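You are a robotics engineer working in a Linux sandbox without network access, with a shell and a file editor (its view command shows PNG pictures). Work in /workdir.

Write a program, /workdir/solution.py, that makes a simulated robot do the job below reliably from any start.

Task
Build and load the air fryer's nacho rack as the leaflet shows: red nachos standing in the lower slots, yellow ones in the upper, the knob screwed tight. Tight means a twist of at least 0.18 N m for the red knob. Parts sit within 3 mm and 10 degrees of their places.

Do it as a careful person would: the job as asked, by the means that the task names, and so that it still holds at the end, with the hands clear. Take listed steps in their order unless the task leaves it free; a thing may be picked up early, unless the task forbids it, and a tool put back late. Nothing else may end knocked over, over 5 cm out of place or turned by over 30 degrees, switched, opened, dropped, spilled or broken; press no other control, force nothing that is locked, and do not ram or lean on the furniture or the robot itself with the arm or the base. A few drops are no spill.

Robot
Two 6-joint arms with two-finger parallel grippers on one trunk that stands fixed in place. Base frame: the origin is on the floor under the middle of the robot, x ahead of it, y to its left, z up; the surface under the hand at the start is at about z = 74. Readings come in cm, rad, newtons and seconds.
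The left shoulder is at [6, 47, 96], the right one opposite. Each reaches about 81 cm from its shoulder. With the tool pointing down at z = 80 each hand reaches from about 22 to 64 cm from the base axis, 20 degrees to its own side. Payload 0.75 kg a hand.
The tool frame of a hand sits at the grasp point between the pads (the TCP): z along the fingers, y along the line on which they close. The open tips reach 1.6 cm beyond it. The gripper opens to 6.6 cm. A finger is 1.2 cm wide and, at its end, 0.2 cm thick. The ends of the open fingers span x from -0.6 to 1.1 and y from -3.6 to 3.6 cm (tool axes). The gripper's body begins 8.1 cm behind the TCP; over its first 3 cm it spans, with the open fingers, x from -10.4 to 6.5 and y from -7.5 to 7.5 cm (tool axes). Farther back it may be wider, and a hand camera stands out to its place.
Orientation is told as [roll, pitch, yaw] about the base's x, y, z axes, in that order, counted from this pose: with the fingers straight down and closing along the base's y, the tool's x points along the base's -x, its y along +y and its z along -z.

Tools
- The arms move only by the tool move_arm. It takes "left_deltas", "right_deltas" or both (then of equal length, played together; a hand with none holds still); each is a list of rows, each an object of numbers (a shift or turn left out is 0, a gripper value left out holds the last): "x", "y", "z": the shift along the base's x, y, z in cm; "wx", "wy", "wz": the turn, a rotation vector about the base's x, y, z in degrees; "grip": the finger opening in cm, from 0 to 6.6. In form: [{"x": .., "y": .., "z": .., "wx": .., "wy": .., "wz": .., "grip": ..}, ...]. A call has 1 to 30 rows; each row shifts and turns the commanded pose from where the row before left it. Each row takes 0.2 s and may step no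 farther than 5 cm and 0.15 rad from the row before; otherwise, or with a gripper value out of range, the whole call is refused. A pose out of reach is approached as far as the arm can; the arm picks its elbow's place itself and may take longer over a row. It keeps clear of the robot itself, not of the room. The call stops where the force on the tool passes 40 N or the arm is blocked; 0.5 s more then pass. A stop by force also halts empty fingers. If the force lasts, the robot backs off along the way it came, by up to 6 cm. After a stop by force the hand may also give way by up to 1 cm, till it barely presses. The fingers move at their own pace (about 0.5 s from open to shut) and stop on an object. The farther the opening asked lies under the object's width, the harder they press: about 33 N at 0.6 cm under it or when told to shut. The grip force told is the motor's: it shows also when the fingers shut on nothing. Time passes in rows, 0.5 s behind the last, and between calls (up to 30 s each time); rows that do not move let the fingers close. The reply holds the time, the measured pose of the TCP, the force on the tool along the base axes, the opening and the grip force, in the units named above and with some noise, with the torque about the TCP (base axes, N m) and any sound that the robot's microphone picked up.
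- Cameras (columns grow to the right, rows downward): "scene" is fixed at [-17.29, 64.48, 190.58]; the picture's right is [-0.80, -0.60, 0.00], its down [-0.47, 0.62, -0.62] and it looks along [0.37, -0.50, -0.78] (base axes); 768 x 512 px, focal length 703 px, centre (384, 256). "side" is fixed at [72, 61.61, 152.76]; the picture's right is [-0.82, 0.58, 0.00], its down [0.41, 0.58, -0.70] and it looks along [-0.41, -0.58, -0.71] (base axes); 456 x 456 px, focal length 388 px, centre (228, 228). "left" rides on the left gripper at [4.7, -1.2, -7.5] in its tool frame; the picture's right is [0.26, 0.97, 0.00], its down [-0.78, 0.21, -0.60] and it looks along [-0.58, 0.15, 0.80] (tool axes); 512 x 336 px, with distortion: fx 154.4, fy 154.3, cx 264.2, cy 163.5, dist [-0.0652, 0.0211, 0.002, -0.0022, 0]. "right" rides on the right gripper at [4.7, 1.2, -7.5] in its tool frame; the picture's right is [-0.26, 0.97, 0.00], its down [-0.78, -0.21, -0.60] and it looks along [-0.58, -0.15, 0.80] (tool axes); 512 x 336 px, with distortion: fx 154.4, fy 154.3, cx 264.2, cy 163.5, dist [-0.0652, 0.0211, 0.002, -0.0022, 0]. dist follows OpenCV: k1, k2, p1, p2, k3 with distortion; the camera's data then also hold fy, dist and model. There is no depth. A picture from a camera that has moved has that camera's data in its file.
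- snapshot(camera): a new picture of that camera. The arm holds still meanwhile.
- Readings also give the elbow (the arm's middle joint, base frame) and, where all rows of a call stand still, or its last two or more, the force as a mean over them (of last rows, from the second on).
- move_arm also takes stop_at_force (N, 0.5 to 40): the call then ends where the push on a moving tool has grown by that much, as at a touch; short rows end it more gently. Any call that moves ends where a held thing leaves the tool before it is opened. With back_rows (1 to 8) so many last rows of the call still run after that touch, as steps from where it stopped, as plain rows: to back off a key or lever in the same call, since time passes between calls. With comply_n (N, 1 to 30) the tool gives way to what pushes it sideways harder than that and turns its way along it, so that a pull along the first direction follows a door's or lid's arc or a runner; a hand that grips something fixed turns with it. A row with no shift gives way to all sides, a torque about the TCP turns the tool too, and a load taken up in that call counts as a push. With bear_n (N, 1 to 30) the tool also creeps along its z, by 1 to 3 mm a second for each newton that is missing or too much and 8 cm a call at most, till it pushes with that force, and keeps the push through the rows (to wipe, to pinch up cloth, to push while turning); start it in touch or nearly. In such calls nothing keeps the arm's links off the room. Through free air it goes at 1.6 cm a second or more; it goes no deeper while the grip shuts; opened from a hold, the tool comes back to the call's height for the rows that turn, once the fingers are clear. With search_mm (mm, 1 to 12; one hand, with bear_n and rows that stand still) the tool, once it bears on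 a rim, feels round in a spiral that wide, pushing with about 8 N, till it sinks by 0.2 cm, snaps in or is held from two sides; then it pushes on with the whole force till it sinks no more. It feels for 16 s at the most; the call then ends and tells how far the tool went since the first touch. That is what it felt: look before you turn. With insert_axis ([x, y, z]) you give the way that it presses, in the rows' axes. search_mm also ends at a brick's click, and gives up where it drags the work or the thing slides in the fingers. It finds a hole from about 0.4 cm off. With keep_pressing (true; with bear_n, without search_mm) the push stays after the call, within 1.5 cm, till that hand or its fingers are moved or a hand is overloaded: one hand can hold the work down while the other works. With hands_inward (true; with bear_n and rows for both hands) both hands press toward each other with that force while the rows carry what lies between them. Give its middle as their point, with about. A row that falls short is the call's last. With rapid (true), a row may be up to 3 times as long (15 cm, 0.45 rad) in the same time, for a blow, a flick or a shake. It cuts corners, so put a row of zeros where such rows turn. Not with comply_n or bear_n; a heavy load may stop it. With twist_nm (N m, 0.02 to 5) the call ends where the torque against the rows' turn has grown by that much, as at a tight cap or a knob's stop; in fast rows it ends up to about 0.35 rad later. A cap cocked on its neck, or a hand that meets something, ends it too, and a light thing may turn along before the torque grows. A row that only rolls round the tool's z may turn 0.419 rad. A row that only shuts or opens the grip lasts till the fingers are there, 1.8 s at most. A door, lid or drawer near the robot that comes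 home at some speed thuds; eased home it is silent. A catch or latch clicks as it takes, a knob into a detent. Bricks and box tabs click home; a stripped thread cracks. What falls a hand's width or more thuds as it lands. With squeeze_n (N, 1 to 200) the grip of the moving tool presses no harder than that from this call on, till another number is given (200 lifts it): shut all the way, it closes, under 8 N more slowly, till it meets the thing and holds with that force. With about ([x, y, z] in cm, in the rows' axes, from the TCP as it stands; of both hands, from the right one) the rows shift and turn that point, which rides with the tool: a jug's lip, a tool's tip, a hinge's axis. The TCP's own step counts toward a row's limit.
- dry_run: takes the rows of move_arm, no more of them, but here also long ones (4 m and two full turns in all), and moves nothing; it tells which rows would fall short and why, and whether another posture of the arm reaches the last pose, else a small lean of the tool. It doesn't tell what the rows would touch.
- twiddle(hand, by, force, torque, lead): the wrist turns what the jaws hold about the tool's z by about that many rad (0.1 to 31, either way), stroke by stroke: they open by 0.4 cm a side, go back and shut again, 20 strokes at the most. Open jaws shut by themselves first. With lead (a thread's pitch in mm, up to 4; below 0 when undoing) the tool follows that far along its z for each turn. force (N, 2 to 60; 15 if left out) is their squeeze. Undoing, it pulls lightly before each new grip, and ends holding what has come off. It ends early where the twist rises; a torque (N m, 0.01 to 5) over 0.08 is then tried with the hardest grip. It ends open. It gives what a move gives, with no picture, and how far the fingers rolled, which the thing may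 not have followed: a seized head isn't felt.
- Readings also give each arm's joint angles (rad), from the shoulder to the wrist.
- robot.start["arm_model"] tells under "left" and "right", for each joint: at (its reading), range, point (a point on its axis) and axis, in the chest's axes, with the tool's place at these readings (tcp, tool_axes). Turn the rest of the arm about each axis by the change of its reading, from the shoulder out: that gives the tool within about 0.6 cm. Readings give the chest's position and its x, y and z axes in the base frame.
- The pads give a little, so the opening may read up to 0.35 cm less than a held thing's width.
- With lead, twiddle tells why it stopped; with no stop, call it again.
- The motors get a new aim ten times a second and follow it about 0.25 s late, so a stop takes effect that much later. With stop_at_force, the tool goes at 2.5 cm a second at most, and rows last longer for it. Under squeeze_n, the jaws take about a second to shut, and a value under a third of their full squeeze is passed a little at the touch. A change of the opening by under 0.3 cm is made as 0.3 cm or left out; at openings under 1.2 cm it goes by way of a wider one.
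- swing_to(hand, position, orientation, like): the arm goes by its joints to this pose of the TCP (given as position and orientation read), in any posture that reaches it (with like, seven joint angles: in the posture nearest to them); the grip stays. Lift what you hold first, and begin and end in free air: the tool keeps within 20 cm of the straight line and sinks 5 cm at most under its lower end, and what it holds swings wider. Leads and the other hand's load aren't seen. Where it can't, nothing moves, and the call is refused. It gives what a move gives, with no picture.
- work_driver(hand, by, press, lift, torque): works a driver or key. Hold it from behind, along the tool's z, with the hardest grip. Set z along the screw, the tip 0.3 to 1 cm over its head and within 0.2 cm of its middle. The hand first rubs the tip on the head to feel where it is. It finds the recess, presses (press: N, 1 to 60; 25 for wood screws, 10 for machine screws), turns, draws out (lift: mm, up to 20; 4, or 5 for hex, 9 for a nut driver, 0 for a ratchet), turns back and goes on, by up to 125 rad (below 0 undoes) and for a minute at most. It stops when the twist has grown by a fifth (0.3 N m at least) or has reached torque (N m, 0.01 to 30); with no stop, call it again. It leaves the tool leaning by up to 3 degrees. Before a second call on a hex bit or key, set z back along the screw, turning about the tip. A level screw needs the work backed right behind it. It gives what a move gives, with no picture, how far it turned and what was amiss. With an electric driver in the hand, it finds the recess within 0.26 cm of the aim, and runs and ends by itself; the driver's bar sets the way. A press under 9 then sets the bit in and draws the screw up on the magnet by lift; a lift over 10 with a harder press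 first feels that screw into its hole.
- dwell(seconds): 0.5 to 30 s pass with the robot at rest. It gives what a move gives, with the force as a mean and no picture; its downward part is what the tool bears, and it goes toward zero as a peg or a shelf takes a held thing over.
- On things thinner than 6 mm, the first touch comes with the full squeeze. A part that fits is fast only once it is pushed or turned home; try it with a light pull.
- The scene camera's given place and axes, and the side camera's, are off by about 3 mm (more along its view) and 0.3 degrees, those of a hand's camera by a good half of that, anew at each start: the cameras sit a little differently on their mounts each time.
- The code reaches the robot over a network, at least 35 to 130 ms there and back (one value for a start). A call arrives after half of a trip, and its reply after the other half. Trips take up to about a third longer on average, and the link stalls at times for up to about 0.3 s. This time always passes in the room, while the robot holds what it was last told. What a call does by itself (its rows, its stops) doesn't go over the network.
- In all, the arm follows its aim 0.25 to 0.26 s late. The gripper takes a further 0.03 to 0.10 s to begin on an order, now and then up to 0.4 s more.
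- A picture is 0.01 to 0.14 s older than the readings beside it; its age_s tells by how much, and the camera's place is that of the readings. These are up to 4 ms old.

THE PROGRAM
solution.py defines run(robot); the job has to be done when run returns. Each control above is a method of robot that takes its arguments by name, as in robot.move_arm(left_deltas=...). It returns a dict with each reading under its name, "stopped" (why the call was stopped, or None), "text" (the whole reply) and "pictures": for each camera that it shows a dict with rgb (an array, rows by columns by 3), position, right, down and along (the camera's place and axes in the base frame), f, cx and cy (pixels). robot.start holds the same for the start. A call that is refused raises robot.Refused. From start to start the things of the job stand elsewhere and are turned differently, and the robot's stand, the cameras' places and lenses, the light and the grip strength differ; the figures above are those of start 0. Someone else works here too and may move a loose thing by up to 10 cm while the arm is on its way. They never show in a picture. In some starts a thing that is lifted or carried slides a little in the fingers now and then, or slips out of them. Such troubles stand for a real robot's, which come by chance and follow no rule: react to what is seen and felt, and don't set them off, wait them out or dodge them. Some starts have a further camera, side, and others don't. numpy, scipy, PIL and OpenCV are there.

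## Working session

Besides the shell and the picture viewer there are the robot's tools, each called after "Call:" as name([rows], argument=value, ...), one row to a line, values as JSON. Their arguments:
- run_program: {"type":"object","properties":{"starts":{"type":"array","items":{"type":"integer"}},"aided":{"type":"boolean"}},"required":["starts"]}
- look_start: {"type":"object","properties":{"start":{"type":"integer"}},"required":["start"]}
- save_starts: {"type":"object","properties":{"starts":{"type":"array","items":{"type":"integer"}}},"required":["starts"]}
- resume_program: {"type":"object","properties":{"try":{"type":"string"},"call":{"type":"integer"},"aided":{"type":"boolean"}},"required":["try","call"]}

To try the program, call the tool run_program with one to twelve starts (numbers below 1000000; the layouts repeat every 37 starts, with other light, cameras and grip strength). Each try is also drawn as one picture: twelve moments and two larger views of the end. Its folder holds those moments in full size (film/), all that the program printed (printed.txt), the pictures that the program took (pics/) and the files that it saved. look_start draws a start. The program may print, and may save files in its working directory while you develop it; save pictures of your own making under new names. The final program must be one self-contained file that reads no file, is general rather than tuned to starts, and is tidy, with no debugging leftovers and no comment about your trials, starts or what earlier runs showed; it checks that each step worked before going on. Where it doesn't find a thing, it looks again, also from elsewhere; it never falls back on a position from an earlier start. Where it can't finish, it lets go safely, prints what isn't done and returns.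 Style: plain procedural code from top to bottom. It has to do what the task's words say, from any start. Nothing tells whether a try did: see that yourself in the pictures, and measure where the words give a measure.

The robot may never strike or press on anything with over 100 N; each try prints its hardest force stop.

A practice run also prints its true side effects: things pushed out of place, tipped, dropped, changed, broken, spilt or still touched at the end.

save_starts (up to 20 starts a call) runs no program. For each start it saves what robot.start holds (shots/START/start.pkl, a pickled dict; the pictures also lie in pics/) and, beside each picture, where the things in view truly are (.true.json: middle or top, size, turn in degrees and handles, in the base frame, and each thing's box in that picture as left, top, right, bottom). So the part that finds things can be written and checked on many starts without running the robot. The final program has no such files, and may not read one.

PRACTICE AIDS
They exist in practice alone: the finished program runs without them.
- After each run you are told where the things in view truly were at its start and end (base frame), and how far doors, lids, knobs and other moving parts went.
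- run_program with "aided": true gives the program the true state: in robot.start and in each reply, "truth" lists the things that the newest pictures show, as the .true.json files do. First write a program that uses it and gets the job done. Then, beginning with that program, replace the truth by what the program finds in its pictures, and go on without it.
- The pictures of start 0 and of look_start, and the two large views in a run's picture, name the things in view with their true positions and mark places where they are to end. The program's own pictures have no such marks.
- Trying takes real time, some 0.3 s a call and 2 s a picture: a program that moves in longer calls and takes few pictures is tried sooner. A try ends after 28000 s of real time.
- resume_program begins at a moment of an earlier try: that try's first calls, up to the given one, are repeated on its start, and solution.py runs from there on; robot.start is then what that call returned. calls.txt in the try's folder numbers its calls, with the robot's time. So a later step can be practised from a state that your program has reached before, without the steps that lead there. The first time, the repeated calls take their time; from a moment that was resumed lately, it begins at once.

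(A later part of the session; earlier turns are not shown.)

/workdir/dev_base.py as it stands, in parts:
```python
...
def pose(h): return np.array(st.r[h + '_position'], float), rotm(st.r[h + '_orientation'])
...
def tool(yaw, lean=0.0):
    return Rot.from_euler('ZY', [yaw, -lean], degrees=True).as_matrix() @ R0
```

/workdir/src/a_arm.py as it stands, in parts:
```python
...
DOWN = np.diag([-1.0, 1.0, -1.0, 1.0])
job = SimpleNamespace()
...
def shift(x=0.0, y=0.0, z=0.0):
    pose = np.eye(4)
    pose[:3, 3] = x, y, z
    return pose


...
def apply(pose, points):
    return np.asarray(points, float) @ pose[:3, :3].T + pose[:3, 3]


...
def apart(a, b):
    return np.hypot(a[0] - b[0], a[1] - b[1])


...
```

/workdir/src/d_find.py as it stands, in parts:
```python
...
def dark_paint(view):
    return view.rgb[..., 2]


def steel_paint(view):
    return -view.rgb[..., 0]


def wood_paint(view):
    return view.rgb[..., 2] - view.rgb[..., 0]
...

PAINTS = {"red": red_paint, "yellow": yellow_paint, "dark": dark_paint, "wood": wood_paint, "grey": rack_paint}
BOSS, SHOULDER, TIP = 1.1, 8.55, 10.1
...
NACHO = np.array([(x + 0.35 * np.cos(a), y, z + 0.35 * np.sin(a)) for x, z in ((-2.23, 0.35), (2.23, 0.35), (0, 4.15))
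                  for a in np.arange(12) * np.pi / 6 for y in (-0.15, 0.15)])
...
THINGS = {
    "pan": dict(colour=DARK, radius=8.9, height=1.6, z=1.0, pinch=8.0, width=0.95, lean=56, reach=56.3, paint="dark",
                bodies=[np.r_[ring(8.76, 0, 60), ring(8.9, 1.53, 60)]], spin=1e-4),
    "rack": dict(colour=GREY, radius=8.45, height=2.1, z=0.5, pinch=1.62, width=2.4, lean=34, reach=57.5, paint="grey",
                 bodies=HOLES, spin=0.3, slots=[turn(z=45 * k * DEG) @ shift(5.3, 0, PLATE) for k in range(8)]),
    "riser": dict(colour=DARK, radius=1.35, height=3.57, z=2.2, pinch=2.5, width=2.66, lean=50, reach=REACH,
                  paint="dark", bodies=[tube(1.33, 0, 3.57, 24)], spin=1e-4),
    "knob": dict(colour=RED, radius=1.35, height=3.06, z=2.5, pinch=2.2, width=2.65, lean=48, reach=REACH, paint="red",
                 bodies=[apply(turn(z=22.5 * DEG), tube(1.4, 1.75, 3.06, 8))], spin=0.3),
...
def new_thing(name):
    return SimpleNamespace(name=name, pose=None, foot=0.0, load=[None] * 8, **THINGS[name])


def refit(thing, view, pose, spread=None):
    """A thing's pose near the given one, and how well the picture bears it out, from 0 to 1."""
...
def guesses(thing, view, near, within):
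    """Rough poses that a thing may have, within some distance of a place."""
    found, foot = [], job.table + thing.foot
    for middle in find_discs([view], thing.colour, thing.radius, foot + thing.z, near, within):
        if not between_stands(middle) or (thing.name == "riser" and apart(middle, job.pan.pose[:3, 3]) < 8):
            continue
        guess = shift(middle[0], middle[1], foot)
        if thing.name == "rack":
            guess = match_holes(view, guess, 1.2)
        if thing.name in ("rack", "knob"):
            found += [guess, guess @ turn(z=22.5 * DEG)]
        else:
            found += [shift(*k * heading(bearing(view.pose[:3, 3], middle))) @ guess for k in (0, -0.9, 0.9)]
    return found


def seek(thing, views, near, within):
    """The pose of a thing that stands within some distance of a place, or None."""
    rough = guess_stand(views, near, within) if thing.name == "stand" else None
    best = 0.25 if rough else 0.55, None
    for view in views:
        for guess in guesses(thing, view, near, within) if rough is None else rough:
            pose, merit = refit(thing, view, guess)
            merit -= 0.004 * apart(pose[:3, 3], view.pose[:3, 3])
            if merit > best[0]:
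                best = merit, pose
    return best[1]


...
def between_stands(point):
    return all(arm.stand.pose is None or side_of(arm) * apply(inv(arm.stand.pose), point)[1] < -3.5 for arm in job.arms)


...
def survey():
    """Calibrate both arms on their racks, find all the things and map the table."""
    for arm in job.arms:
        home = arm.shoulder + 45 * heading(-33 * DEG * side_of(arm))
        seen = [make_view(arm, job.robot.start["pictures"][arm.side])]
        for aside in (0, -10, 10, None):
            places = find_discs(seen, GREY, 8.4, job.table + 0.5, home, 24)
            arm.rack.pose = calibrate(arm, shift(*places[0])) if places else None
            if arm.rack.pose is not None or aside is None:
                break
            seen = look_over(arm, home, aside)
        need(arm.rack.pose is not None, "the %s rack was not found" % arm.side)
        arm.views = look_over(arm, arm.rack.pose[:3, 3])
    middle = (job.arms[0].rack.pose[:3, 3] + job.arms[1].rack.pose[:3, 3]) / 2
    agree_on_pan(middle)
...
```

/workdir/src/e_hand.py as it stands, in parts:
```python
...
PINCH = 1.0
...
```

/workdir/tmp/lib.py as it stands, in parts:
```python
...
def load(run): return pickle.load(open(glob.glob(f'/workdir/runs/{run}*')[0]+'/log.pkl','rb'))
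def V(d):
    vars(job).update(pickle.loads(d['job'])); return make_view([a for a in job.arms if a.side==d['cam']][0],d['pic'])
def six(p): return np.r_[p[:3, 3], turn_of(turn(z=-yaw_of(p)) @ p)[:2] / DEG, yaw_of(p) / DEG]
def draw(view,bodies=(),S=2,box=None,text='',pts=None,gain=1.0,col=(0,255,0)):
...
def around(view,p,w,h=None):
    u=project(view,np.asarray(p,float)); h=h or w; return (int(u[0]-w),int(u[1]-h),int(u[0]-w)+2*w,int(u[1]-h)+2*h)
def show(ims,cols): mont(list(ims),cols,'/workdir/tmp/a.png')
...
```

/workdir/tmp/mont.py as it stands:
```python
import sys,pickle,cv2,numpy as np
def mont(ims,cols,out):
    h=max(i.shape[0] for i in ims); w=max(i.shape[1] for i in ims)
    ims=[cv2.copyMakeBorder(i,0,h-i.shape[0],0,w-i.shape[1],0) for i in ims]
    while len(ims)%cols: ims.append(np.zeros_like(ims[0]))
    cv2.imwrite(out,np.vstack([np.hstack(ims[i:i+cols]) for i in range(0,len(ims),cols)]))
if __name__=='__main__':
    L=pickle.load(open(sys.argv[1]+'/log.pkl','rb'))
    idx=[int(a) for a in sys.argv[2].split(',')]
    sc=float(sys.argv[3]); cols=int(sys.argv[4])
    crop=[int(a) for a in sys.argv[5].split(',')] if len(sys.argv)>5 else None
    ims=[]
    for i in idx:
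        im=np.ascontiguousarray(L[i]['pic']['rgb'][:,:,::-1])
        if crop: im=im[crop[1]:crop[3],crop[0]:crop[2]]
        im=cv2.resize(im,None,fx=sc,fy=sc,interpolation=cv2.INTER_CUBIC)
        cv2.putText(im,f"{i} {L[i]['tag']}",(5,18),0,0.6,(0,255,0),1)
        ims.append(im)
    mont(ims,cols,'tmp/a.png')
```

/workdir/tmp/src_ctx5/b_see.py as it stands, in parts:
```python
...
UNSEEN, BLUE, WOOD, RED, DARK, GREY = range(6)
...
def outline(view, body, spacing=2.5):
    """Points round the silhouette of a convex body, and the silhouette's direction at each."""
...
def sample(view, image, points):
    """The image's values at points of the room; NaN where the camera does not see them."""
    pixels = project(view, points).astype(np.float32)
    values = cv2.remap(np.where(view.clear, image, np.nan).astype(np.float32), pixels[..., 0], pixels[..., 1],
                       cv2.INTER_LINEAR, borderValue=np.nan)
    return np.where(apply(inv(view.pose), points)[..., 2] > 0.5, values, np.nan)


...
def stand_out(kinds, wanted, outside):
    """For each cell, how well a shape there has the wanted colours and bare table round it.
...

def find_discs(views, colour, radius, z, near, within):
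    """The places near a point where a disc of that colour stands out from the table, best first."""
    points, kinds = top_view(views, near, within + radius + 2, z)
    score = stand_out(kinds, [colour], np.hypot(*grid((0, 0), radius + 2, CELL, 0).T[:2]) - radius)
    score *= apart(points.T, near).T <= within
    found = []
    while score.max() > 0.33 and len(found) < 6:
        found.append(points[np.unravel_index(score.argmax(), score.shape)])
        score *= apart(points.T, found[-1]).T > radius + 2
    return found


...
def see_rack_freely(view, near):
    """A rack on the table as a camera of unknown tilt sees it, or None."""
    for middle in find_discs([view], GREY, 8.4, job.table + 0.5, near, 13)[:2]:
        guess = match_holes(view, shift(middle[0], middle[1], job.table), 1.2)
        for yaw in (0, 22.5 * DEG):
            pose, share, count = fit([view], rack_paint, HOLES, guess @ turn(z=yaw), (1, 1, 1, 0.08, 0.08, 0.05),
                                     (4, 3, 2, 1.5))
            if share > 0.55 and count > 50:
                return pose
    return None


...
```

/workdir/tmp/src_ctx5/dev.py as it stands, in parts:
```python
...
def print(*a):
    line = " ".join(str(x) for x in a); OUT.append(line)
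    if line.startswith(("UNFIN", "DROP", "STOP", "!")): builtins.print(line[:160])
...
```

View /workdir/tmp/a.png

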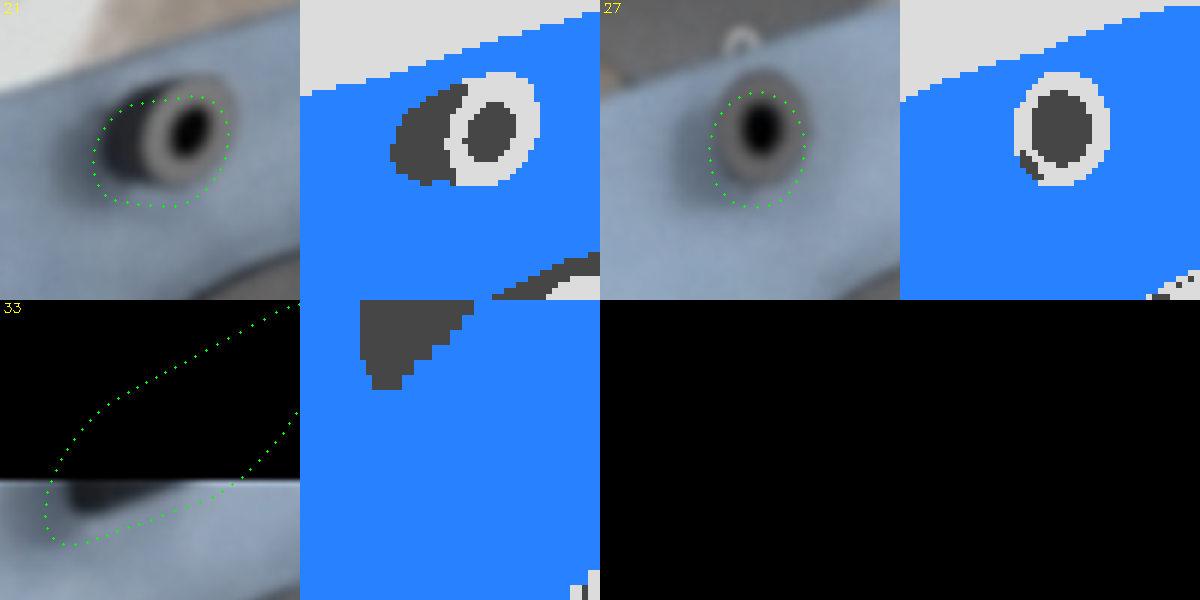

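```bash
cd /workdir; cp -r src tmp/src_ctx6; python3 - <<'EOF'
import re
p='src/b_see.py'; s=open(p).read()
s=s.replace('''def find_discs(views, colour, radius, z, near, within):
    """The places near a point where a disc of that colour stands out from the table, best first."""''','''def find_discs(views, colours, radius, z, near, within):
    """The places near a point where a disc of those colours stands out from the table, best first."""''')
s=s.replace("stand_out(kinds, [colour], np.hypot","stand_out(kinds, colours, np.hypot")
s=s.replace("len(found) < 6:","len(found) < 30:")
s=s.replace("find_discs([view], GREY,","find_discs([view], [GREY],")
open(p,'w').write(s)
p='src/d_find.py'; s=open(p).read()
s=s.replace('"pan": dict(colour=DARK,','"pan": dict(colours=[DARK],').replace('"rack": dict(colour=GREY,','"rack": dict(colours=[GREY],').replace('"riser": dict(colour=DARK,','"riser": dict(colours=[DARK, GREY],').replace('"knob": dict(colour=RED,','"knob": dict(colours=[RED],')
s=s.replace('''    for middle in find_discs([view], thing.colour, thing.radius, foot + thing.z, near, within):
        if not between_stands(middle) or (thing.name == "riser" and apart(middle, job.pan.pose[:3, 3]) < 8):
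            continue
''','''    large = [other for other in job.loose if thing.name == "riser" and other.radius > 2]
    places = [middle for middle in find_discs([view], thing.colours, thing.radius, foot + thing.z, near, within)
              if between_stands(middle) and all(apart(middle, other.pose[:3, 3]) > 8.5 for other in large)]
    for middle in places[:6]:
''')
s=s.replace("find_discs(seen, GREY,","find_discs(seen, [GREY],")
s=s.replace('''    return view.rgb[..., 2]


def steel_paint''','''    return view.rgb[..., 2]


def black_paint(view):
    return 2 * view.rgb[..., 2] - view.rgb[..., 0]


def steel_paint''')
s=s.replace('PAINTS = {"red": red_paint,','PAINTS = {"black": black_paint, "red": red_paint,')
open(p,'w').write(s)
EOF
cd tmp; cat > u1.py <<'EOF'
from lib import *
import os
from multiprocessing import Pool
def f(run):
    L=pickle.load(open(run+'/log.pkl','rb')); out=[]
    S=[i for i,d in enumerate(L) if 'look_over<survey' in d['tag']]
    if not S: return run,out
    last=min(S[-1]+1,len(L)-1)
    for i,d in enumerate(L):
        T=d['truth']; T=T['things'] if isinstance(T,dict) else T
        r=[t for t in T or [] if 'riser' in t['name'] and t['centre'][2]<76]
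        if not r or not (i in S or 'try_on_post' in d['tag'] or 'carry' in d['tag']) or 'in_hand' in d['tag']: continue
        v=V(d); vars(job).update(pickle.loads(L[max(last,i)]['job'])); r=np.array(r[0]['centre'])
        row=[i,d['tag'][:12]]
        for paint in ('dark','black'):
            th=new_thing('riser'); th.paint=paint
            p=seek(th,[v],np.r_[job.pan.pose[:2,3],74],45)
            row+= [None if p is None else (p[:2,3]-r[:2]).round(2).tolist(), None if p is None else round(refit(th,v,p)[1],2)]
        out.append(row)
    return run,out
with Pool(8) as P:
    for run,out in P.map(f,sorted(glob.glob('../runs/036*')+glob.glob('../runs/031*'))):
        print(run)
        for r in out: print('  ',*r)
EOF
time python3 u1.py
```

```text
../runs/031_start1
   9 look_over<su [-0.55, 0.17] 0.9 [-0.54, 0.17] 0.85
   10 look_over<su [-0.44, 0.16] 0.95 [-0.43, 0.16] 0.95
   11 look_over<su [-0.26, 0.11] 1.0 [-0.26, 0.12] 1.0
   22 look_over<su None None None None
   23 look_over<su None None None None
   24 look_over<su None None None None
   25 locate<carry [-0.1, -0.2] 0.75 [-0.1, -0.21] 0.75
   26 look_closely [-0.24, -0.54] 0.76 [-0.24, -0.53] 0.72
   36 locate<try_o None None None None
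   37 look_closely None None None None
   41 locate<try_o [-0.3, 0.29] 0.97 [-0.29, 0.29] 0.93
   42 look_closely [-0.31, 0.32] 0.98 [-0.31, 0.32] 0.98
../runs/031_start16
   9 look_over<su None None None None
   10 look_over<su [0.43, 0.57] 1.0 [0.43, 0.57] 1.0
   11 look_over<su None None None None
   21 look_over<su None None None None
   22 look_over<su [-0.63, 1.28] 0.97 [-0.64, 1.28] 1.0
   23 look_over<su None None None None
   24 locate<carry [0.23, 0.43] 0.97 [0.23, 0.43] 0.97
   25 look_closely [0.2, 0.45] 0.93 [0.2, 0.44] 0.97
   26 locate<carry None None None None
   27 look_closely None None None None
   34 locate<try_o None None None None
   35 look_closely None None None None
   39 locate<try_o [-0.04, 0.36] 1.0 [-0.04, 0.36] 1.0
   40 look_closely [-0.1, 0.35] 0.94 [-0.1, 0.35] 0.92
../runs/031_start22
   9 look_over<su None None None None
   10 look_over<su [0.37, 0.65] 1.0 [0.37, 0.65] 1.0
   11 look_over<su None None None None
   21 look_over<su None None None None
   22 look_over<su [1.75, -0.99] 0.96 [1.74, -1.0] 0.93
   23 look_over<su None None None None
   24 locate<carry [0.32, 0.53] 0.93 [0.31, 0.53] 0.97
   25 look_closely [0.28, 0.56] 0.96 [0.28, 0.56] 0.98
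   33 locate<try_o None None None None
   34 look_closely None None None None
   38 locate<try_o [0.11, 0.72] 1.0 [0.12, 0.72] 0.97
   39 look_closely [0.09, 0.69] 0.98 [0.09, 0.69] 0.94
../runs/031_start6
   9 look_over<su None None None None
   10 look_over<su None None [-0.65, 0.4] 0.59
   11 look_over<su [-0.39, 0.45] 0.88 [-0.4, 0.46] 0.88
   21 look_over<su None None None None
   22 look_over<su None None None None
   23 look_over<su [-1.15, 1.75] 0.97 [-1.14, 1.77] 1.0
   39 locate<try_o [-0.4, 0.75] 0.72 [-0.41, 0.76] 0.72
   40 look_closely [-0.27, 0.69] 0.92 [-0.27, 0.69] 0.92
   44 locate<try_o [-0.24, 0.67] 0.97 [-0.24, 0.68] 1.0
   45 look_closely [-0.21, 0.63] 0.97 [-0.2, 0.63] 0.98
../runs/036_start0
   9 look_over<su [0.43, 0.49] 1.0 [0.43, 0.49] 1.0
   10 look_over<su None None None None
   11 look_over<su None None None None
   21 look_over<su [0.62, 0.11] 0.95 [0.63, 0.11] 0.9
   22 look_over<su None None None None
   23 look_over<su None None None None
   30 locate<try_o None None None None
   31 look_closely None None None None
   35 locate<try_o [0.14, 0.58] 0.93 [0.14, 0.58] 0.97
   36 look_closely [0.14, 0.55] 0.98 [0.14, 0.55] 0.96
../runs/036_start10
   10 look_over<su [-0.25, 0.29] 0.7 [-0.24, 0.26] 0.7
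   11 look_over<su [-0.43, 0.6] 0.95 [-0.43, 0.6] 1.0
   12 look_over<su None None None None
   22 look_over<su [-0.25, 0.5] 0.78 [-0.34, 0.37] 0.74
   23 look_over<su None None None None
   24 look_over<su None None None None
   25 locate<carry [-0.58, 0.29] 1.0 [-0.58, 0.3] 0.93
   26 look_closely [-0.64, 0.27] 0.92 [-0.64, 0.27] 0.96
   27 locate<carry None None None None
   28 look_closely None None None None
   38 locate<try_o None None None None
   39 look_closely None None None None
   46 locate<try_o [-0.75, 0.36] 0.96 [-0.75, 0.36] 0.93
   47 look_closely [-0.87, 0.34] 0.88 [-0.87, 0.34] 0.86
../runs/036_start11
   9 look_over<su None None None None
   10 look_over<su [0.34, 0.15] 0.75 [0.34, 0.16] 0.8
   11 look_over<su [0.44, 0.2] 1.0 [0.43, 0.19] 1.0
   21 look_over<su None None None None
   22 look_over<su [0.09, 1.17] 1.0 [0.08, 1.17] 1.0
   23 look_over<su [0.02, 1.13] 0.94 [0.02, 1.13] 0.94
   33 locate<try_o None None None None
   34 look_closely None None None None
   38 locate<try_o [0.57, 0.36] 0.97 [0.57, 0.36] 1.0
   39 look_closely [0.53, 0.32] 0.95 [0.53, 0.32] 0.95
../runs/036_start12
   9 look_over<su [1.59, 0.7] 1.0 [1.6, 0.7] 0.94
   10 look_over<su [1.63, 0.56] 0.65 [1.64, 0.55] 0.65
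   11 look_over<su None None None None
   21 look_over<su [0.76, -0.57] 0.92 [0.76, -0.57] 0.92
   22 look_over<su [0.7, -0.55] 0.85 [0.7, -0.56] 0.79
   23 look_over<su None None None None
   24 locate<carry [0.05, -0.05] 0.9 [0.04, -0.04] 0.97
   25 look_closely [0.05, -0.06] 0.98 [0.05, -0.06] 0.98
   26 locate<carry [0.15, -0.18] 0.96 [0.16, -0.18] 0.96
   27 look_closely None None None None
   44 locate<try_o None None None None
   45 look_closely [0.24, -0.11] 0.96 [0.22, -0.12] 0.91
   49 locate<try_o [0.15, -0.13] 1.0 [0.16, -0.13] 1.0
   50 look_closely [0.13, -0.08] 0.96 [0.13, -0.08] 0.94
../runs/036_start16
   9 look_over<su None None None None
   10 look_over<su [0.4, 0.53] 0.98 [0.41, 0.53] 0.98
   11 look_over<su None None None None
   24 look_over<su [-0.69, 1.27] 1.0 [-0.7, 1.26] 1.0
   25 look_over<su None None None None
   26 look_over<su None None None None
   27 locate<carry [0.23, 0.43] 1.0 [0.23, 0.43] 1.0
   28 look_closely [0.21, 0.48] 0.98 [0.21, 0.48] 0.98
   29 locate<carry None None None None
   30 look_closely None None None None
   40 locate<try_o None None None None
   41 look_closely None None None None
   45 locate<try_o [-0.03, 0.39] 1.0 [-0.03, 0.39] 1.0
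   46 look_closely [-0.08, 0.39] 0.92 [-0.08, 0.39] 0.92
../runs/036_start2
   13 look_over<su [-0.04, -0.05] 0.96 [-0.03, -0.07] 0.93
   14 look_over<su None None None None
   15 look_over<su None None None None
   25 look_over<su [-0.62, 0.86] 0.94 [-0.62, 0.86] 0.94
   26 look_over<su [-0.66, 0.85] 1.0 [-0.67, 0.85] 0.95
   27 look_over<su None None None None
   28 locate<carry [0.11, 0.26] 0.97 [0.11, 0.26] 0.93
   29 look_closely [0.1, 0.22] 1.0 [0.1, 0.22] 1.0
   36 locate<try_o [0.21, 0.16] 0.97 [0.21, 0.16] 1.0
   37 look_closely None None None None
   41 locate<try_o [0.18, 0.19] 0.97 [0.17, 0.18] 0.97
   42 look_closely [0.14, 0.16] 0.96 [0.15, 0.16] 0.96
../runs/036_start3
   9 look_over<su None None None None
   10 look_over<su None None None None
   11 look_over<su None None None None
   21 look_over<su [-0.44, 0.25] 0.93 [-0.45, 0.24] 1.0
   22 look_over<su None None None None
   23 look_over<su None None None None
   24 look_over<su None None None None
   25 look_over<su None None None None
   26 look_over<su None None None None
   27 look_over<su None None [-0.44, 0.21] 0.95
   28 look_over<su None None None None
   29 look_over<su None None None None
   30 look_over<su None None None None
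   31 look_over<su None None None None
   32 look_over<su None None None None
   33 look_over<su None None None None
   34 look_over<su None None None None
   35 look_over<su None None None None
../runs/036_start4
   9 look_over<su None None None None
   10 look_over<su None None None None
   11 look_over<su [0.48, 0.62] 1.0 [0.48, 0.63] 0.97
   21 look_over<su [-0.06, 0.6] 0.85 [-0.34, 0.59] 0.85
   22 look_over<su None None None None
   23 look_over<su None None None None
   33 locate<try_o None None None None
   34 look_closely None None None None
   44 locate<try_o [0.07, 0.39] 0.97 [0.07, 0.39] 0.97
   45 look_closely [0.05, 0.41] 0.93 [0.05, 0.41] 0.95
../runs/036_start5
   9 look_over<su None None None None
   10 look_over<su [0.18, 0.14] 0.75 [0.22, 0.12] 0.75
   11 look_over<su [0.19, 0.16] 1.0 [0.19, 0.16] 1.0
   22 look_over<su None None None None
   23 look_over<su None None None None
   24 look_over<su [1.12, -1.0] 0.84 [1.12, -1.0] 0.84
   25 locate<carry [0.34, 0.07] 1.0 [0.38, 0.08] 1.0
   26 look_closely [0.22, 0.05] 0.74 [0.25, 0.06] 0.71
   36 locate<try_o [0.25, 0.02] 0.92 [0.26, 0.02] 0.92
   37 look_closely [0.38, -0.04] 0.88 [0.37, -0.04] 0.97
   41 locate<try_o [0.22, 0.14] 1.0 [0.22, 0.14] 1.0
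   42 look_closely [0.17, 0.12] 0.94 [0.17, 0.12] 0.96
   44 locate<try_o [0.24, 0.19] 1.0 [0.24, 0.19] 1.0
   45 locate<try_o [0.19, 0.18] 1.0 [0.2, 0.18] 0.95
   46 look_closely [0.14, 0.17] 0.96 [0.14, 0.17] 0.96
../runs/036_start7
   9 look_over<su None None None None
   10 look_over<su None None None None
   11 look_over<su [-0.14, -0.52] 0.91 [-0.14, -0.52] 0.88
   21 look_over<su [0.82, -1.59] 0.95 [0.81, -1.59] 0.95
   22 look_over<su [0.59, -1.5] 1.0 [0.6, -1.5] 1.0
   23 look_over<su [0.58, -1.41] 0.95 [0.56, -1.41] 0.95
   24 locate<carry [0.01, -0.33] 0.94 [0.02, -0.33] 0.94
   25 look_closely None None None None
   35 locate<try_o None None None None
   36 look_closely [0.0, -0.24] 0.88 [-0.01, -0.26] 0.94
   43 locate<try_o [-0.13, -0.1] 1.0 [-0.14, -0.1] 0.97
   44 look_closely [-0.13, -0.09] 1.0 [-0.13, -0.09] 1.0
../runs/036_start8
   9 look_over<su [1.31, 0.95] 0.9 [1.3, 0.97] 0.95
   10 look_over<su [1.21, 0.98] 0.8 [0.99, 0.97] 1.0
   11 look_over<su [1.14, 0.95] 0.95 [1.13, 0.95] 0.95
   21 look_over<su [-36.96, -11.56] 0.84 [-36.98, -11.57] 0.84
   22 look_over<su [0.04, -0.3] 0.96 [0.04, -0.3] 0.89
   23 look_over<su None None None None
   30 locate<try_o None None None None
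   31 look_closely None None None None
   35 locate<try_o [0.22, -0.81] 0.94 [0.22, -0.81] 1.0
   36 look_closely [0.19, -0.8] 0.98 [0.18, -0.8] 0.98
../runs/036_start9
   9 look_over<su [-0.48, 0.5] 0.75 [-0.47, 0.5] 0.75
   10 look_over<su [-0.14, 0.51] 1.0 [-0.13, 0.52] 0.95
   11 look_over<su [-0.16, 0.52] 0.95 [-0.16, 0.52] 0.95
   21 look_over<su None None None None
   22 look_over<su [-0.24, 0.78] 1.0 [-0.24, 0.77] 1.0
   23 look_over<su [-0.3, 0.84] 0.96 [-0.3, 0.84] 0.96
   24 locate<carry [-0.02, 0.27] 0.97 [-0.04, 0.26] 0.97
   25 look_closely None None None None
   26 locate<carry [-0.05, 0.27] 0.97 [-0.06, 0.27] 0.97
   27 look_closely [-34.07, -11.29] 0.85 [-34.07, -11.29] 0.89
   37 locate<try_o [-0.38, 0.26] 0.79 [-0.15, 0.18] 0.83
   38 look_closely [-0.2, 0.05] 1.0 [-0.19, 0.05] 1.0
   42 locate<try_o [-0.25, 0.23] 1.0 [-0.25, 0.24] 0.97
   43 look_closely [-0.28, 0.16] 0.91 [-0.28, 0.16] 0.91
real	0m49.987s
user	1m36.537s
sys	0m1.519s
```

```bash
cd /workdir; sed -i 's/                  paint="dark", bodies=\[tube(1.33/                  paint="black", bodies=[tube(1.33/' src/d_find.py; cd tmp; cat > u1.py <<'EOF'
from lib import *
ims=[]
for run,i,j in (('036_start8',21,24),('036_start9',27,27)):
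    L=load(run); v=V(L[i]); vars(job).update(pickle.loads(L[j]['job']))
    th=new_thing('riser'); p=seek(th,[v],np.r_[job.pan.pose[:2,3],74],45); print(six(p), six(job.knob.pose))
    ims.append(draw(v,[apply(p,th.bodies[0])],S=1,text=str(i)))
    ims.append(draw(v,[apply(p,th.bodies[0])],S=8,box=around(v,p[:3,3],25,21),text=str(i)))
show(ims,2)
EOF
python3 u1.py
```

```text
[22.12  6.33 74.   -0.   -0.01 -0.  ] [ 58.85 -19.71  74.     0.    -0.    -4.26]
[26.33  5.51 74.   -0.    0.    0.  ] [35.54  3.96 74.01  0.    0.    2.31]
```

View /workdir/tmp/a.png

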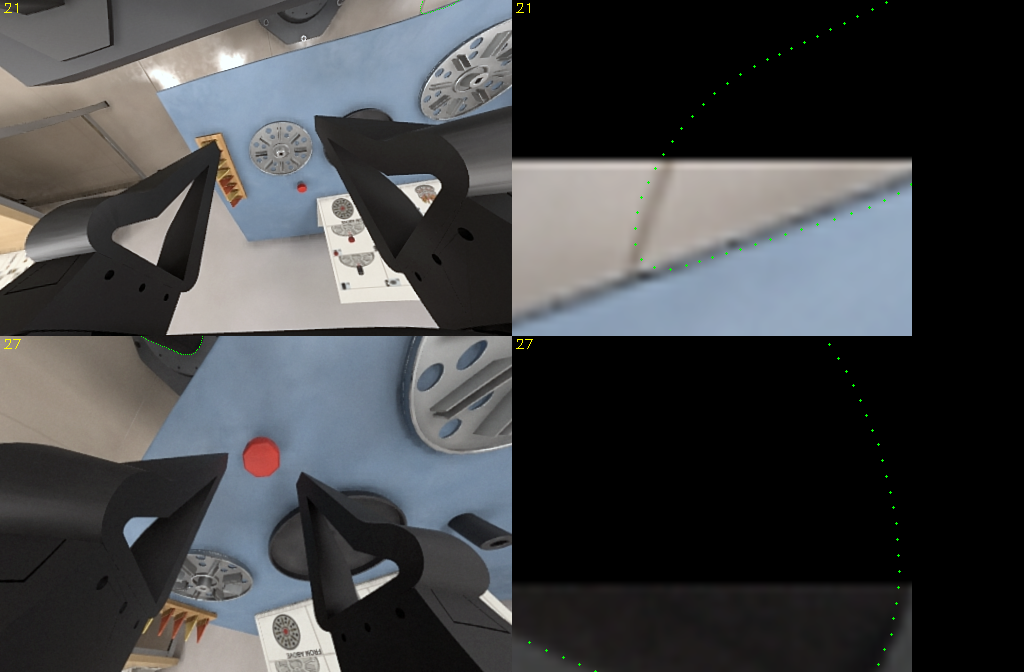

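```bash
cd /workdir; python3 - <<'EOF'
p='src/d_find.py'; s=open(p).read()
s=s.replace('''            merit -= 0.004 * apart(pose[:3, 3], view.pose[:3, 3])
''','''            if thing.radius < 2:
                rim = outline(view, apply(pose, thing.bodies[0]))[0]
                merit *= np.isfinite(sample(view, view.clear, rim[None])).mean() ** 0.5
            merit -= 0.004 * apart(pose[:3, 3], view.pose[:3, 3])
''')
open(p,'w').write(s)
EOF
cd tmp; cat t7.py; python3 t7.py 036; ls ../runs/036_start2 ../runs/036_start2/film; cat ../shots/2/pics/*scene.true.json 2>/dev/null | head -c 1200; ls ../shots/2 ../shots/2/pics
```

```text
import sys,pickle,glob,numpy as np
for dname in sorted(glob.glob(f'/workdir/runs/{sys.argv[1]}*')):
    L=pickle.load(open(dname+'/log.pkl','rb')); K=pickle.load(open(dname+'/marks.pkl','rb')); ev=[(v[0],'|'+k+'|') for k,v in K.items() if len(k)==1]; last=None
    for e in L:
        T=e['truth']; T=T['things'] if isinstance(T,dict) else T
        pan=[t for t in T or [] if 'pan' in t['name']]
        if not pan: continue
        R=sorted([t for t in T if 'rack' in t['name'] and np.hypot(*np.subtract(t['centre'],pan[0]['centre'])[:2])<.3 and t['centre'][2]<82.2],key=lambda t:t['centre'][2])
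        rel=[int((r['yaw']-pan[0]['yaw']+45)%90-45) for r in R]
        if rel and (last is None or len(rel)>len(last) or (len(rel)==len(last) and max(abs(np.subtract(rel,last)))>1)): ev.append((e['n']-.5,e['tag'][:4]+':'+','.join(map(str,rel)))); last=rel
    print(dname[-8:],' '.join(x[1] for x in sorted(ev)))
6_start0 |1| loca:2 |2| |3|
_start10 |1| loca:-3 |2| |3| move:0 set_:-2 set_:0 move:2 set_:4 move:6 |4| loca:5,0 |5| |6| |7| |8|
_start11 |1| loca:2 |2| |3| move:4 |4| loca:3,1 |5| |6| |7| |8|
_start12 |1| loca:-3 |2| |3| |4| loca:-4,-1 |5| |6| |7| |8|
_start16 |1| loca:0 |2| |3| |4| loca:1,0 |5| |6| |7| |8|
6_start2 |1| loca:3 |2| |3| |4| loca:4,0 |5| |6| |7| |8|
6_start3 
6_start4 |1| loca:2 |2| |3| move:4 move:0 move:3 |4| loca:2,-1 |5| |6| |7| |8|
6_start5 |1| loca:2 |2| |3| move:4 set_:8
6_start7 |1| loca:0 loca:5 |2| |3| move:3 |4| loca:2,-1 |5| |6| |7| |8|
6_start8 |1| loca:3 |2| |3| move:1 move:3 |4| loca:3,3 |5| |6| |7| |8|
6_start9 |1| loca:0 |2| |3| move:-2 move:-4 |4| loca:-4,-1 |5| |6| |7| |8|
../runs/036_start2:
calls.txt
drives.pkl
film
film.png
log.pkl
marks.pkl
mov.pkl
out.txt
pics
printed.txt
solution.py

../runs/036_start2/film:
00_0s.png
01_46s.png
02_86s.png
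03_142s.png
04_223s.png
05_309s.png
06_481s.png
07_626s.png
08_772s.png
09_956s.png
10_1116s.png
11_1345s.png
{"time_s": 0.0, "things": [{"name": "black drip pan", "centre": [47.0, -8.0, 79.1], "size": [18.0, 18.0, 10.1], "yaw": -90.0, "tilt": 0, "foot_top_z": [74.0, 84.1], "box": [301, 177, 414, 265]}, {"name": "round slotted rack", "centre": [40.6, 16.1, 75.0], "size": [17.0, 16.9, 2.1], "yaw": -87.0, "tilt": 0, "foot_top_z": [74.0, 76.1], "box": [209, 143, 306, 200]}, {"name": "round slotted rack", "centre": [39.8, -27.9, 75.0], "size": [17.0, 16.9, 2.1], "yaw": -75.0, "tilt": 0, "foot_top_z": [74.0, 76.1], "box": [324, 277, 449, 371]}, {"name": "black riser", "centre": [32.1, -9.8, 75.8], "size": [2.7, 2.7, 3.6], "yaw": 14.0, "tilt": 0, "foot_top_z": [74.0, 77.6], "box": [267, 246, 288, 275]}, {"name": "red chilli nacho", "centre": [40.9, 31.9, 77.5], "size": [5.2, 0.3, 4.5], "yaw": -90.0, "tilt": 0, "foot_top_z": [75.2, 79.7], "box": [219, 106, 230, 133]}, {"name": "red chilli nacho", "centre": [47.1, 31.9, 77.5], "size": [5.2, 0.3, 4.5], "yaw": -90.0, "tilt": 0, "foot_top_z": [75.2, 79.7], "box": [249, 98, 260, 125]}, {"name": "red chilli nacho", "centre": [50.2, 31.9, 77.5], "size": [5.2, 0.3, 4.5], "yaw": -90.0, "tilt": 0, "foot_top_z": [75.2, 79.7], "box": [263, 94, 275, 120]}, {"../shots/2:
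pics
start.pkl

../shots/2/pics:
000_left.json
000_left.png
000_left.true.json
000_right.json
000_right.png
000_right.true.json
000_scene.json
000_scene.png
000_scene.true.json
000_side.json
000_side.png
000_side.true.json
```

View /workdir/runs/036_start10/film.png

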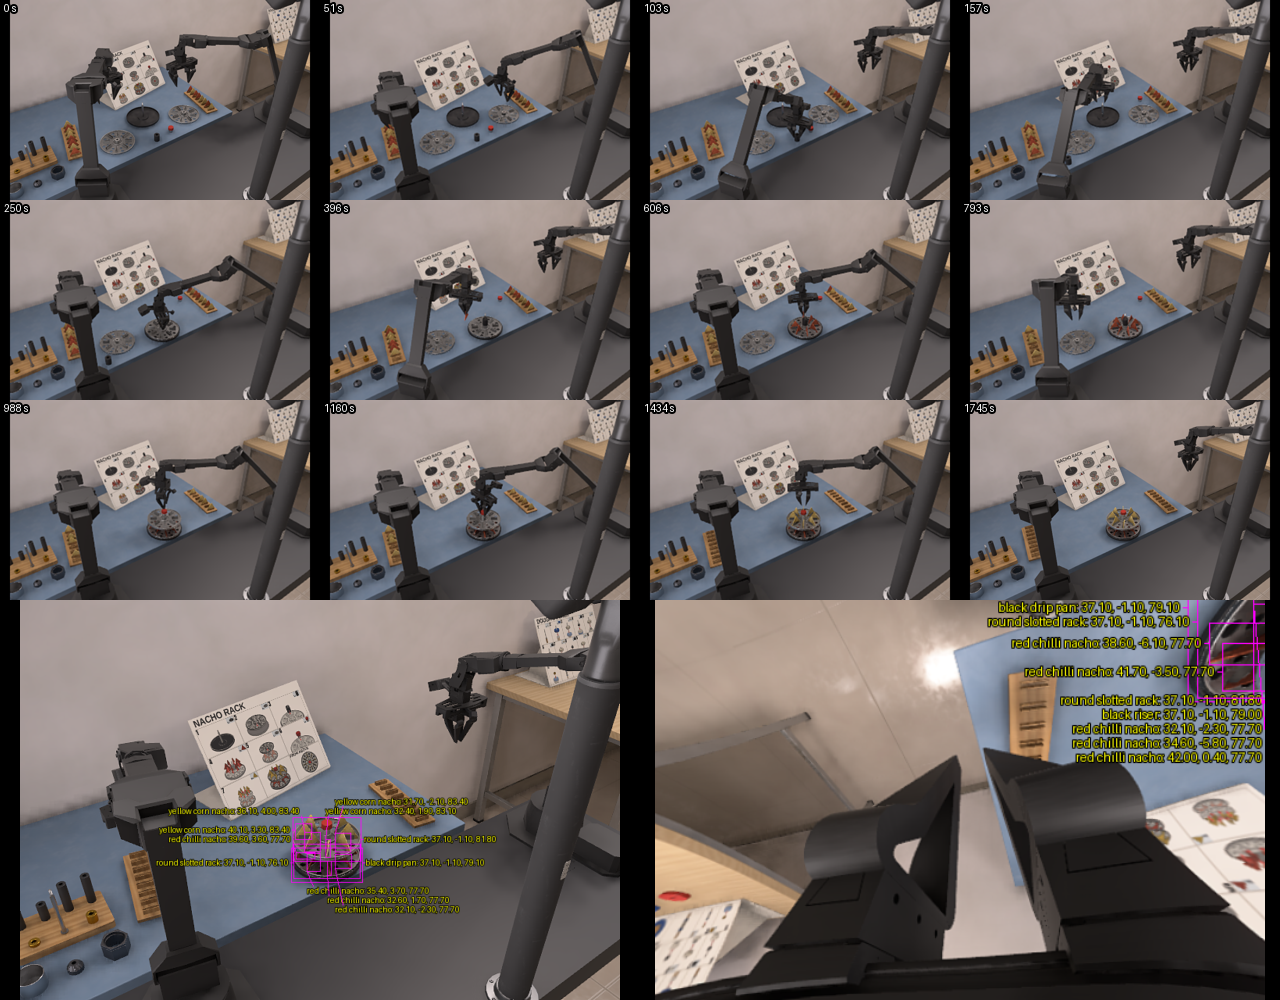

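```bash
cd /workdir; cat runs/036_start10/printed.txt | head -40; ls runs/036_start10/pics | tail -5; python3 -c "
import json;d=json.load(open('shots/2/pics/000_scene.true.json'));print(d.keys());print(set(k for t in d['things'] for k in t))"
```

```text
STOPPED 108 stopped in row 10 (left hand): the held thing left the tool; the commanded pose is now the measured one 1.2140432529837495
DROPPED 108 1.07 [40.51  1.76 82.67]
! MISSING ['red', None, 'red', 'red', 'red', 'red', 'red', 'red']
STOPPED 801 stopped in row 30 (right hand): the torque grew by the amount asked; the commanded pose is now the measured one 0.7565129429206376
! NOT IN PLACE yellow
987_right.png
990_right.json
990_right.png
997_right.json
997_right.png
dict_keys(['time_s', 'things'])
{'centre', 'foot_top_z', 'box', 'name', 'yaw', 'size', 'tilt'}
```

```bash
cd /workdir/tmp; cat t5.py; cat t9.py | head -70; python3 t5.py 2>&1 | tail -30
```

```text
from lib import *
for dname in sorted(glob.glob('/workdir/runs/036_*')):
    L=pickle.load(open(dname+'/log.pkl','rb')); out=[]
    for d in L:
        if not d['tag'].startswith('set_nacho'): continue
        v=V(d); T=d['truth']; T=T['things'] if isinstance(T,dict) else T
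        p,m=refit(job.tier,v,job.tier.pose)
        R=[t for t in T if 'rack' in t['name'] and apart(t['centre'],p[:3,3])<2 and abs(t['centre'][2]-1.05-p[2,3])<1]
        if m<.45 or not R: continue
        off=np.subtract(R[0]['centre'],p[:3,3]+(0,0,1.03))
        pin=apply(v.tool,(0,0,PINCH))+off
        N=[t for t in T if 'nacho' in t['name'] and np.linalg.norm(np.subtract(t['centre'],pin))<3 and t['centre'][2]>R[0]['centre'][2]+2.2]
        if not N: continue
        e=np.subtract(N[0]['centre'],pin)+(0,0,0.65); ax=heading(yaw_of(v.tool))
        out.append('%s%+.0f,%+.0f,%d'%(d['cam'][0],e@ax*10,e[2]*10,N[0]['tilt']))
    print(dname[-8:],' '.join(out))
from lib import *
def corner_offset(view, colour, pose, x, z, outward):
    steps = np.arange(-1.5, 1.51, 0.03)
    ray = apply(inv(pose), view.pose[:3, 3]) - (x, 0, z)
    rim = x + outward * 0.35 * np.hypot(ray[0], ray[2]) / ray[2]
    points = np.stack(np.broadcast_arrays(rim + outward * steps[:, None], np.arange(-0.3, 0.31, 0.05), z), -1)
    pixels = project(view, apply(pose, points))
    profile = map_coordinates(gaussian_filter(PAINTS[colour](view), 0.6), [pixels[..., 1], pixels[..., 0]], order=1).min(1)
    rise = profile[12:] - profile[:-12]
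    k = rise.argmax()
    top=np.maximum(rise-0.6*rise[k],0)*(abs(np.arange(len(rise))-k)<10)
    return steps[6:-6]@top/top.sum(), rise[k], profile
if __name__=='__main__':
  rows=[]
  for dname in sorted(glob.glob('/workdir/runs/036_*')):
    L=pickle.load(open(dname+'/log.pkl','rb')); out=[]
    for i,d in enumerate(L):
        if not d['tag'].startswith('move_nacho'): continue
        v=V(d); T=d['truth']; T=T['things'] if isinstance(T,dict) else T
        if not see_again(job.tier,v): continue
        p=job.tier.pose
        R=[t for t in T if 'rack' in t['name'] and apart(t['centre'],p[:3,3])<2 and abs(t['centre'][2]-1.05-p[2,3])<1]
        if not R: continue
        k=min(range(8),key=lambda k:apart(slot_pose(job.tier,k)[:3,3],v.tool[:3,3]+v.tool[:3,2]*3)); S=slot_pose(job.tier,k)
        N=[t for t in T if 'nacho' in t['name'] and np.linalg.norm(np.subtract(t['centre'],R[0]['centre'])-(apply(S,(0,0,1.2))-p[:3,3]))<1.3]
        if not N: continue
        true=apart(N[0]['centre'],R[0]['centre'])-5.3; colour=job.tier.load[k]
        s=np.sign(apply(inv(S),v.pose[:3,3])[0])
        a,ra,_=corner_offset(v,colour,S,s*2.23,.35,s); b,rb,_=corner_offset(v,colour,S,0,4.15,-s)
        seen=see_nacho([v],colour,S); f=np.nan if seen is None else (inv(S)@seen)[0,3]
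        # in-hand
        h=np.nan;rh=0
        if L[i-1]['tag'].startswith('set_nacho'):
            v2=V(L[i-1]); lean=np.arccos(-v2.tool[2,2]); H=placed(*apply(v2.tool,(0,0,PINCH))-(0,0,2.9),yaw_of(v2.tool))
            if lean<.06: H=v2.tool@shift(z=PINCH+2.9)@DOWN
            h,rh,_=corner_offset(v2,colour,H,2.23,.35,1)
        rows.append((int(dname.split('start')[1]),d['n'],colour=='red',s,true*s,a,-b,f*s,h,ra,rb,rh,N[0]['tilt']))
  R=np.array(rows); np.save('c.npy',R)
  for r in R[::3]: print(r)
  for c,name in ((5,'corner'),(6,'apex'),(7,'fit'),(8,'hand')):
    e=R[:,c]-R[:,4]; print(name,'bias %.2f mad %.3f sd %.3f'%(np.nanmedian(e),1.48*np.nanmedian(abs(e-np.nanmedian(e))),np.nanstd(e)))
  print('true',R[:,4].mean(),R[:,4].std(),np.bincount(R[:,-1].astype(int)))
6_start0 l+1,-7,5 l+1,-6,4 l+1,-7,4
_start10 l+0,+2,2 l-1,+4,2 l-1,+3,2 l-2,-5,3 l-1,-4,1 r-0,+2,1 r-2,+4,0 r-1,+3,0 r+1,-2,2 r-2,+3,2 r-1,+2,0 r+1,+2,0 r-2,+1,1 l-5,-2,3 l-0,-1,3 l-2,-1,2 l+0,+2,2 r+0,-2,2 r-1,+1,0
_start11 l+1,+3,1 l+0,+4,1 l-1,+2,1 l-0,+3,2 r-1,+3,1 r-0,+2,1 r-1,+2,1 r-0,+1,2 r-1,+2,0 r-0,+1,0 l-1,+0,2 l-1,+3,2 l-2,+3,3 l-1,+3,0
_start12 l-1,+3,1 l-1,+2,0 l-0,+3,2 l-1,+5,1 r-1,+2,1 r-2,+2,1 r-1,+4,1 r-2,+3,1 r-2,+3,0 r+1,+2,1 r+1,+4,0 l-1,+5,1 l-0,+3,0 l+1,+4,1 l-0,+3,2
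_start16 r-0,+2,2 r-0,+4,1 l-2,+2,2 l-1,+4,0 l-2,+3,2 l-1,+3,1
6_start2 l+1,+3,0 l+1,+2,1 l+1,+2,2 l+0,+3,1 r-0,+2,1 r-1,+3,2 r+0,+3,0 r-1,+4,2 l+1,+3,1 l-1,+2,1 l+1,+2,0 l-1,+3,1 r+1,+1,1 r+2,+2,0
6_start3 
6_start4 l+1,+2,1 l-0,+2,1 l-0,+3,0 l-1,+3,0 r+1,+2,1 r+3,+2,2 r+0,-3,3 r-1,-1,3 r-1,+1,0 r+1,+2,0 l+1,+3,0 l+0,+3,1 l-1,+3,1 l-1,+3,2 r+3,+2,1
6_start5 r+2,+3,0 r+2,-7,5 r+3,-6,2
6_start7 l+1,+3,2 l+1,+3,0 l+1,+1,2 l+1,+3,0 r+0,+3,1 r-2,+1,0 r-1,+2,2 r-0,+1,1 l-0,+2,1 l-1,+2,1 l-0,+2,2 l-1,+4,0
6_start8 l-1,+1,1 l+0,+2,1 l-2,+2,2 l-0,+3,0 r-2,+3,1 r-2,+3,0 r-2,+4,2 r-2,+5,1 r+1,+1,0 l-2,+4,1 l-2,+3,0 l-3,+3,1 l+0,+3,1 l-1,+4,1 r-1,+1,0
6_start9 r-1,+4,2 r-0,+6,1 r-2,+2,2 r+1,+4,1 l+1,+1,1 l+1,+2,1 l+1,+3,1 l+1,-2,3 l-1,+3,2 l-1,+2,2 l-0,+3,0 l-1,+3,2 l-1,+3,3 l-0,+4,0 l+1,+2,1 l-1,-0,0
```

```bash
cd /workdir/tmp; cat > u2.py <<'EOF'
from lib import *
ims=[]
for run,idx in (('036_start0',(0,1)),('036_start5',(0,1,2)),('036_start10',(0,3,8,13,14)),('036_start2',(0,4,9)),('036_start8',(1,12))):
    L=[d for d in load(run) if d['tag'].startswith('set_nacho')]
    for i in idx:
        v=V(L[i]); H=v.tool@shift(z=PINCH+2.9)@DOWN
        ims.append(draw(v,[],S=5,box=around(v,apply(v.tool,(1.2,0,2)),30,35),text=run[4:]+' %d'%i,pts=outline(v,apply(H,NACHO),5)[0]))
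show(ims,5)
EOF
python3 u2.py
```

```text
(no output)
```

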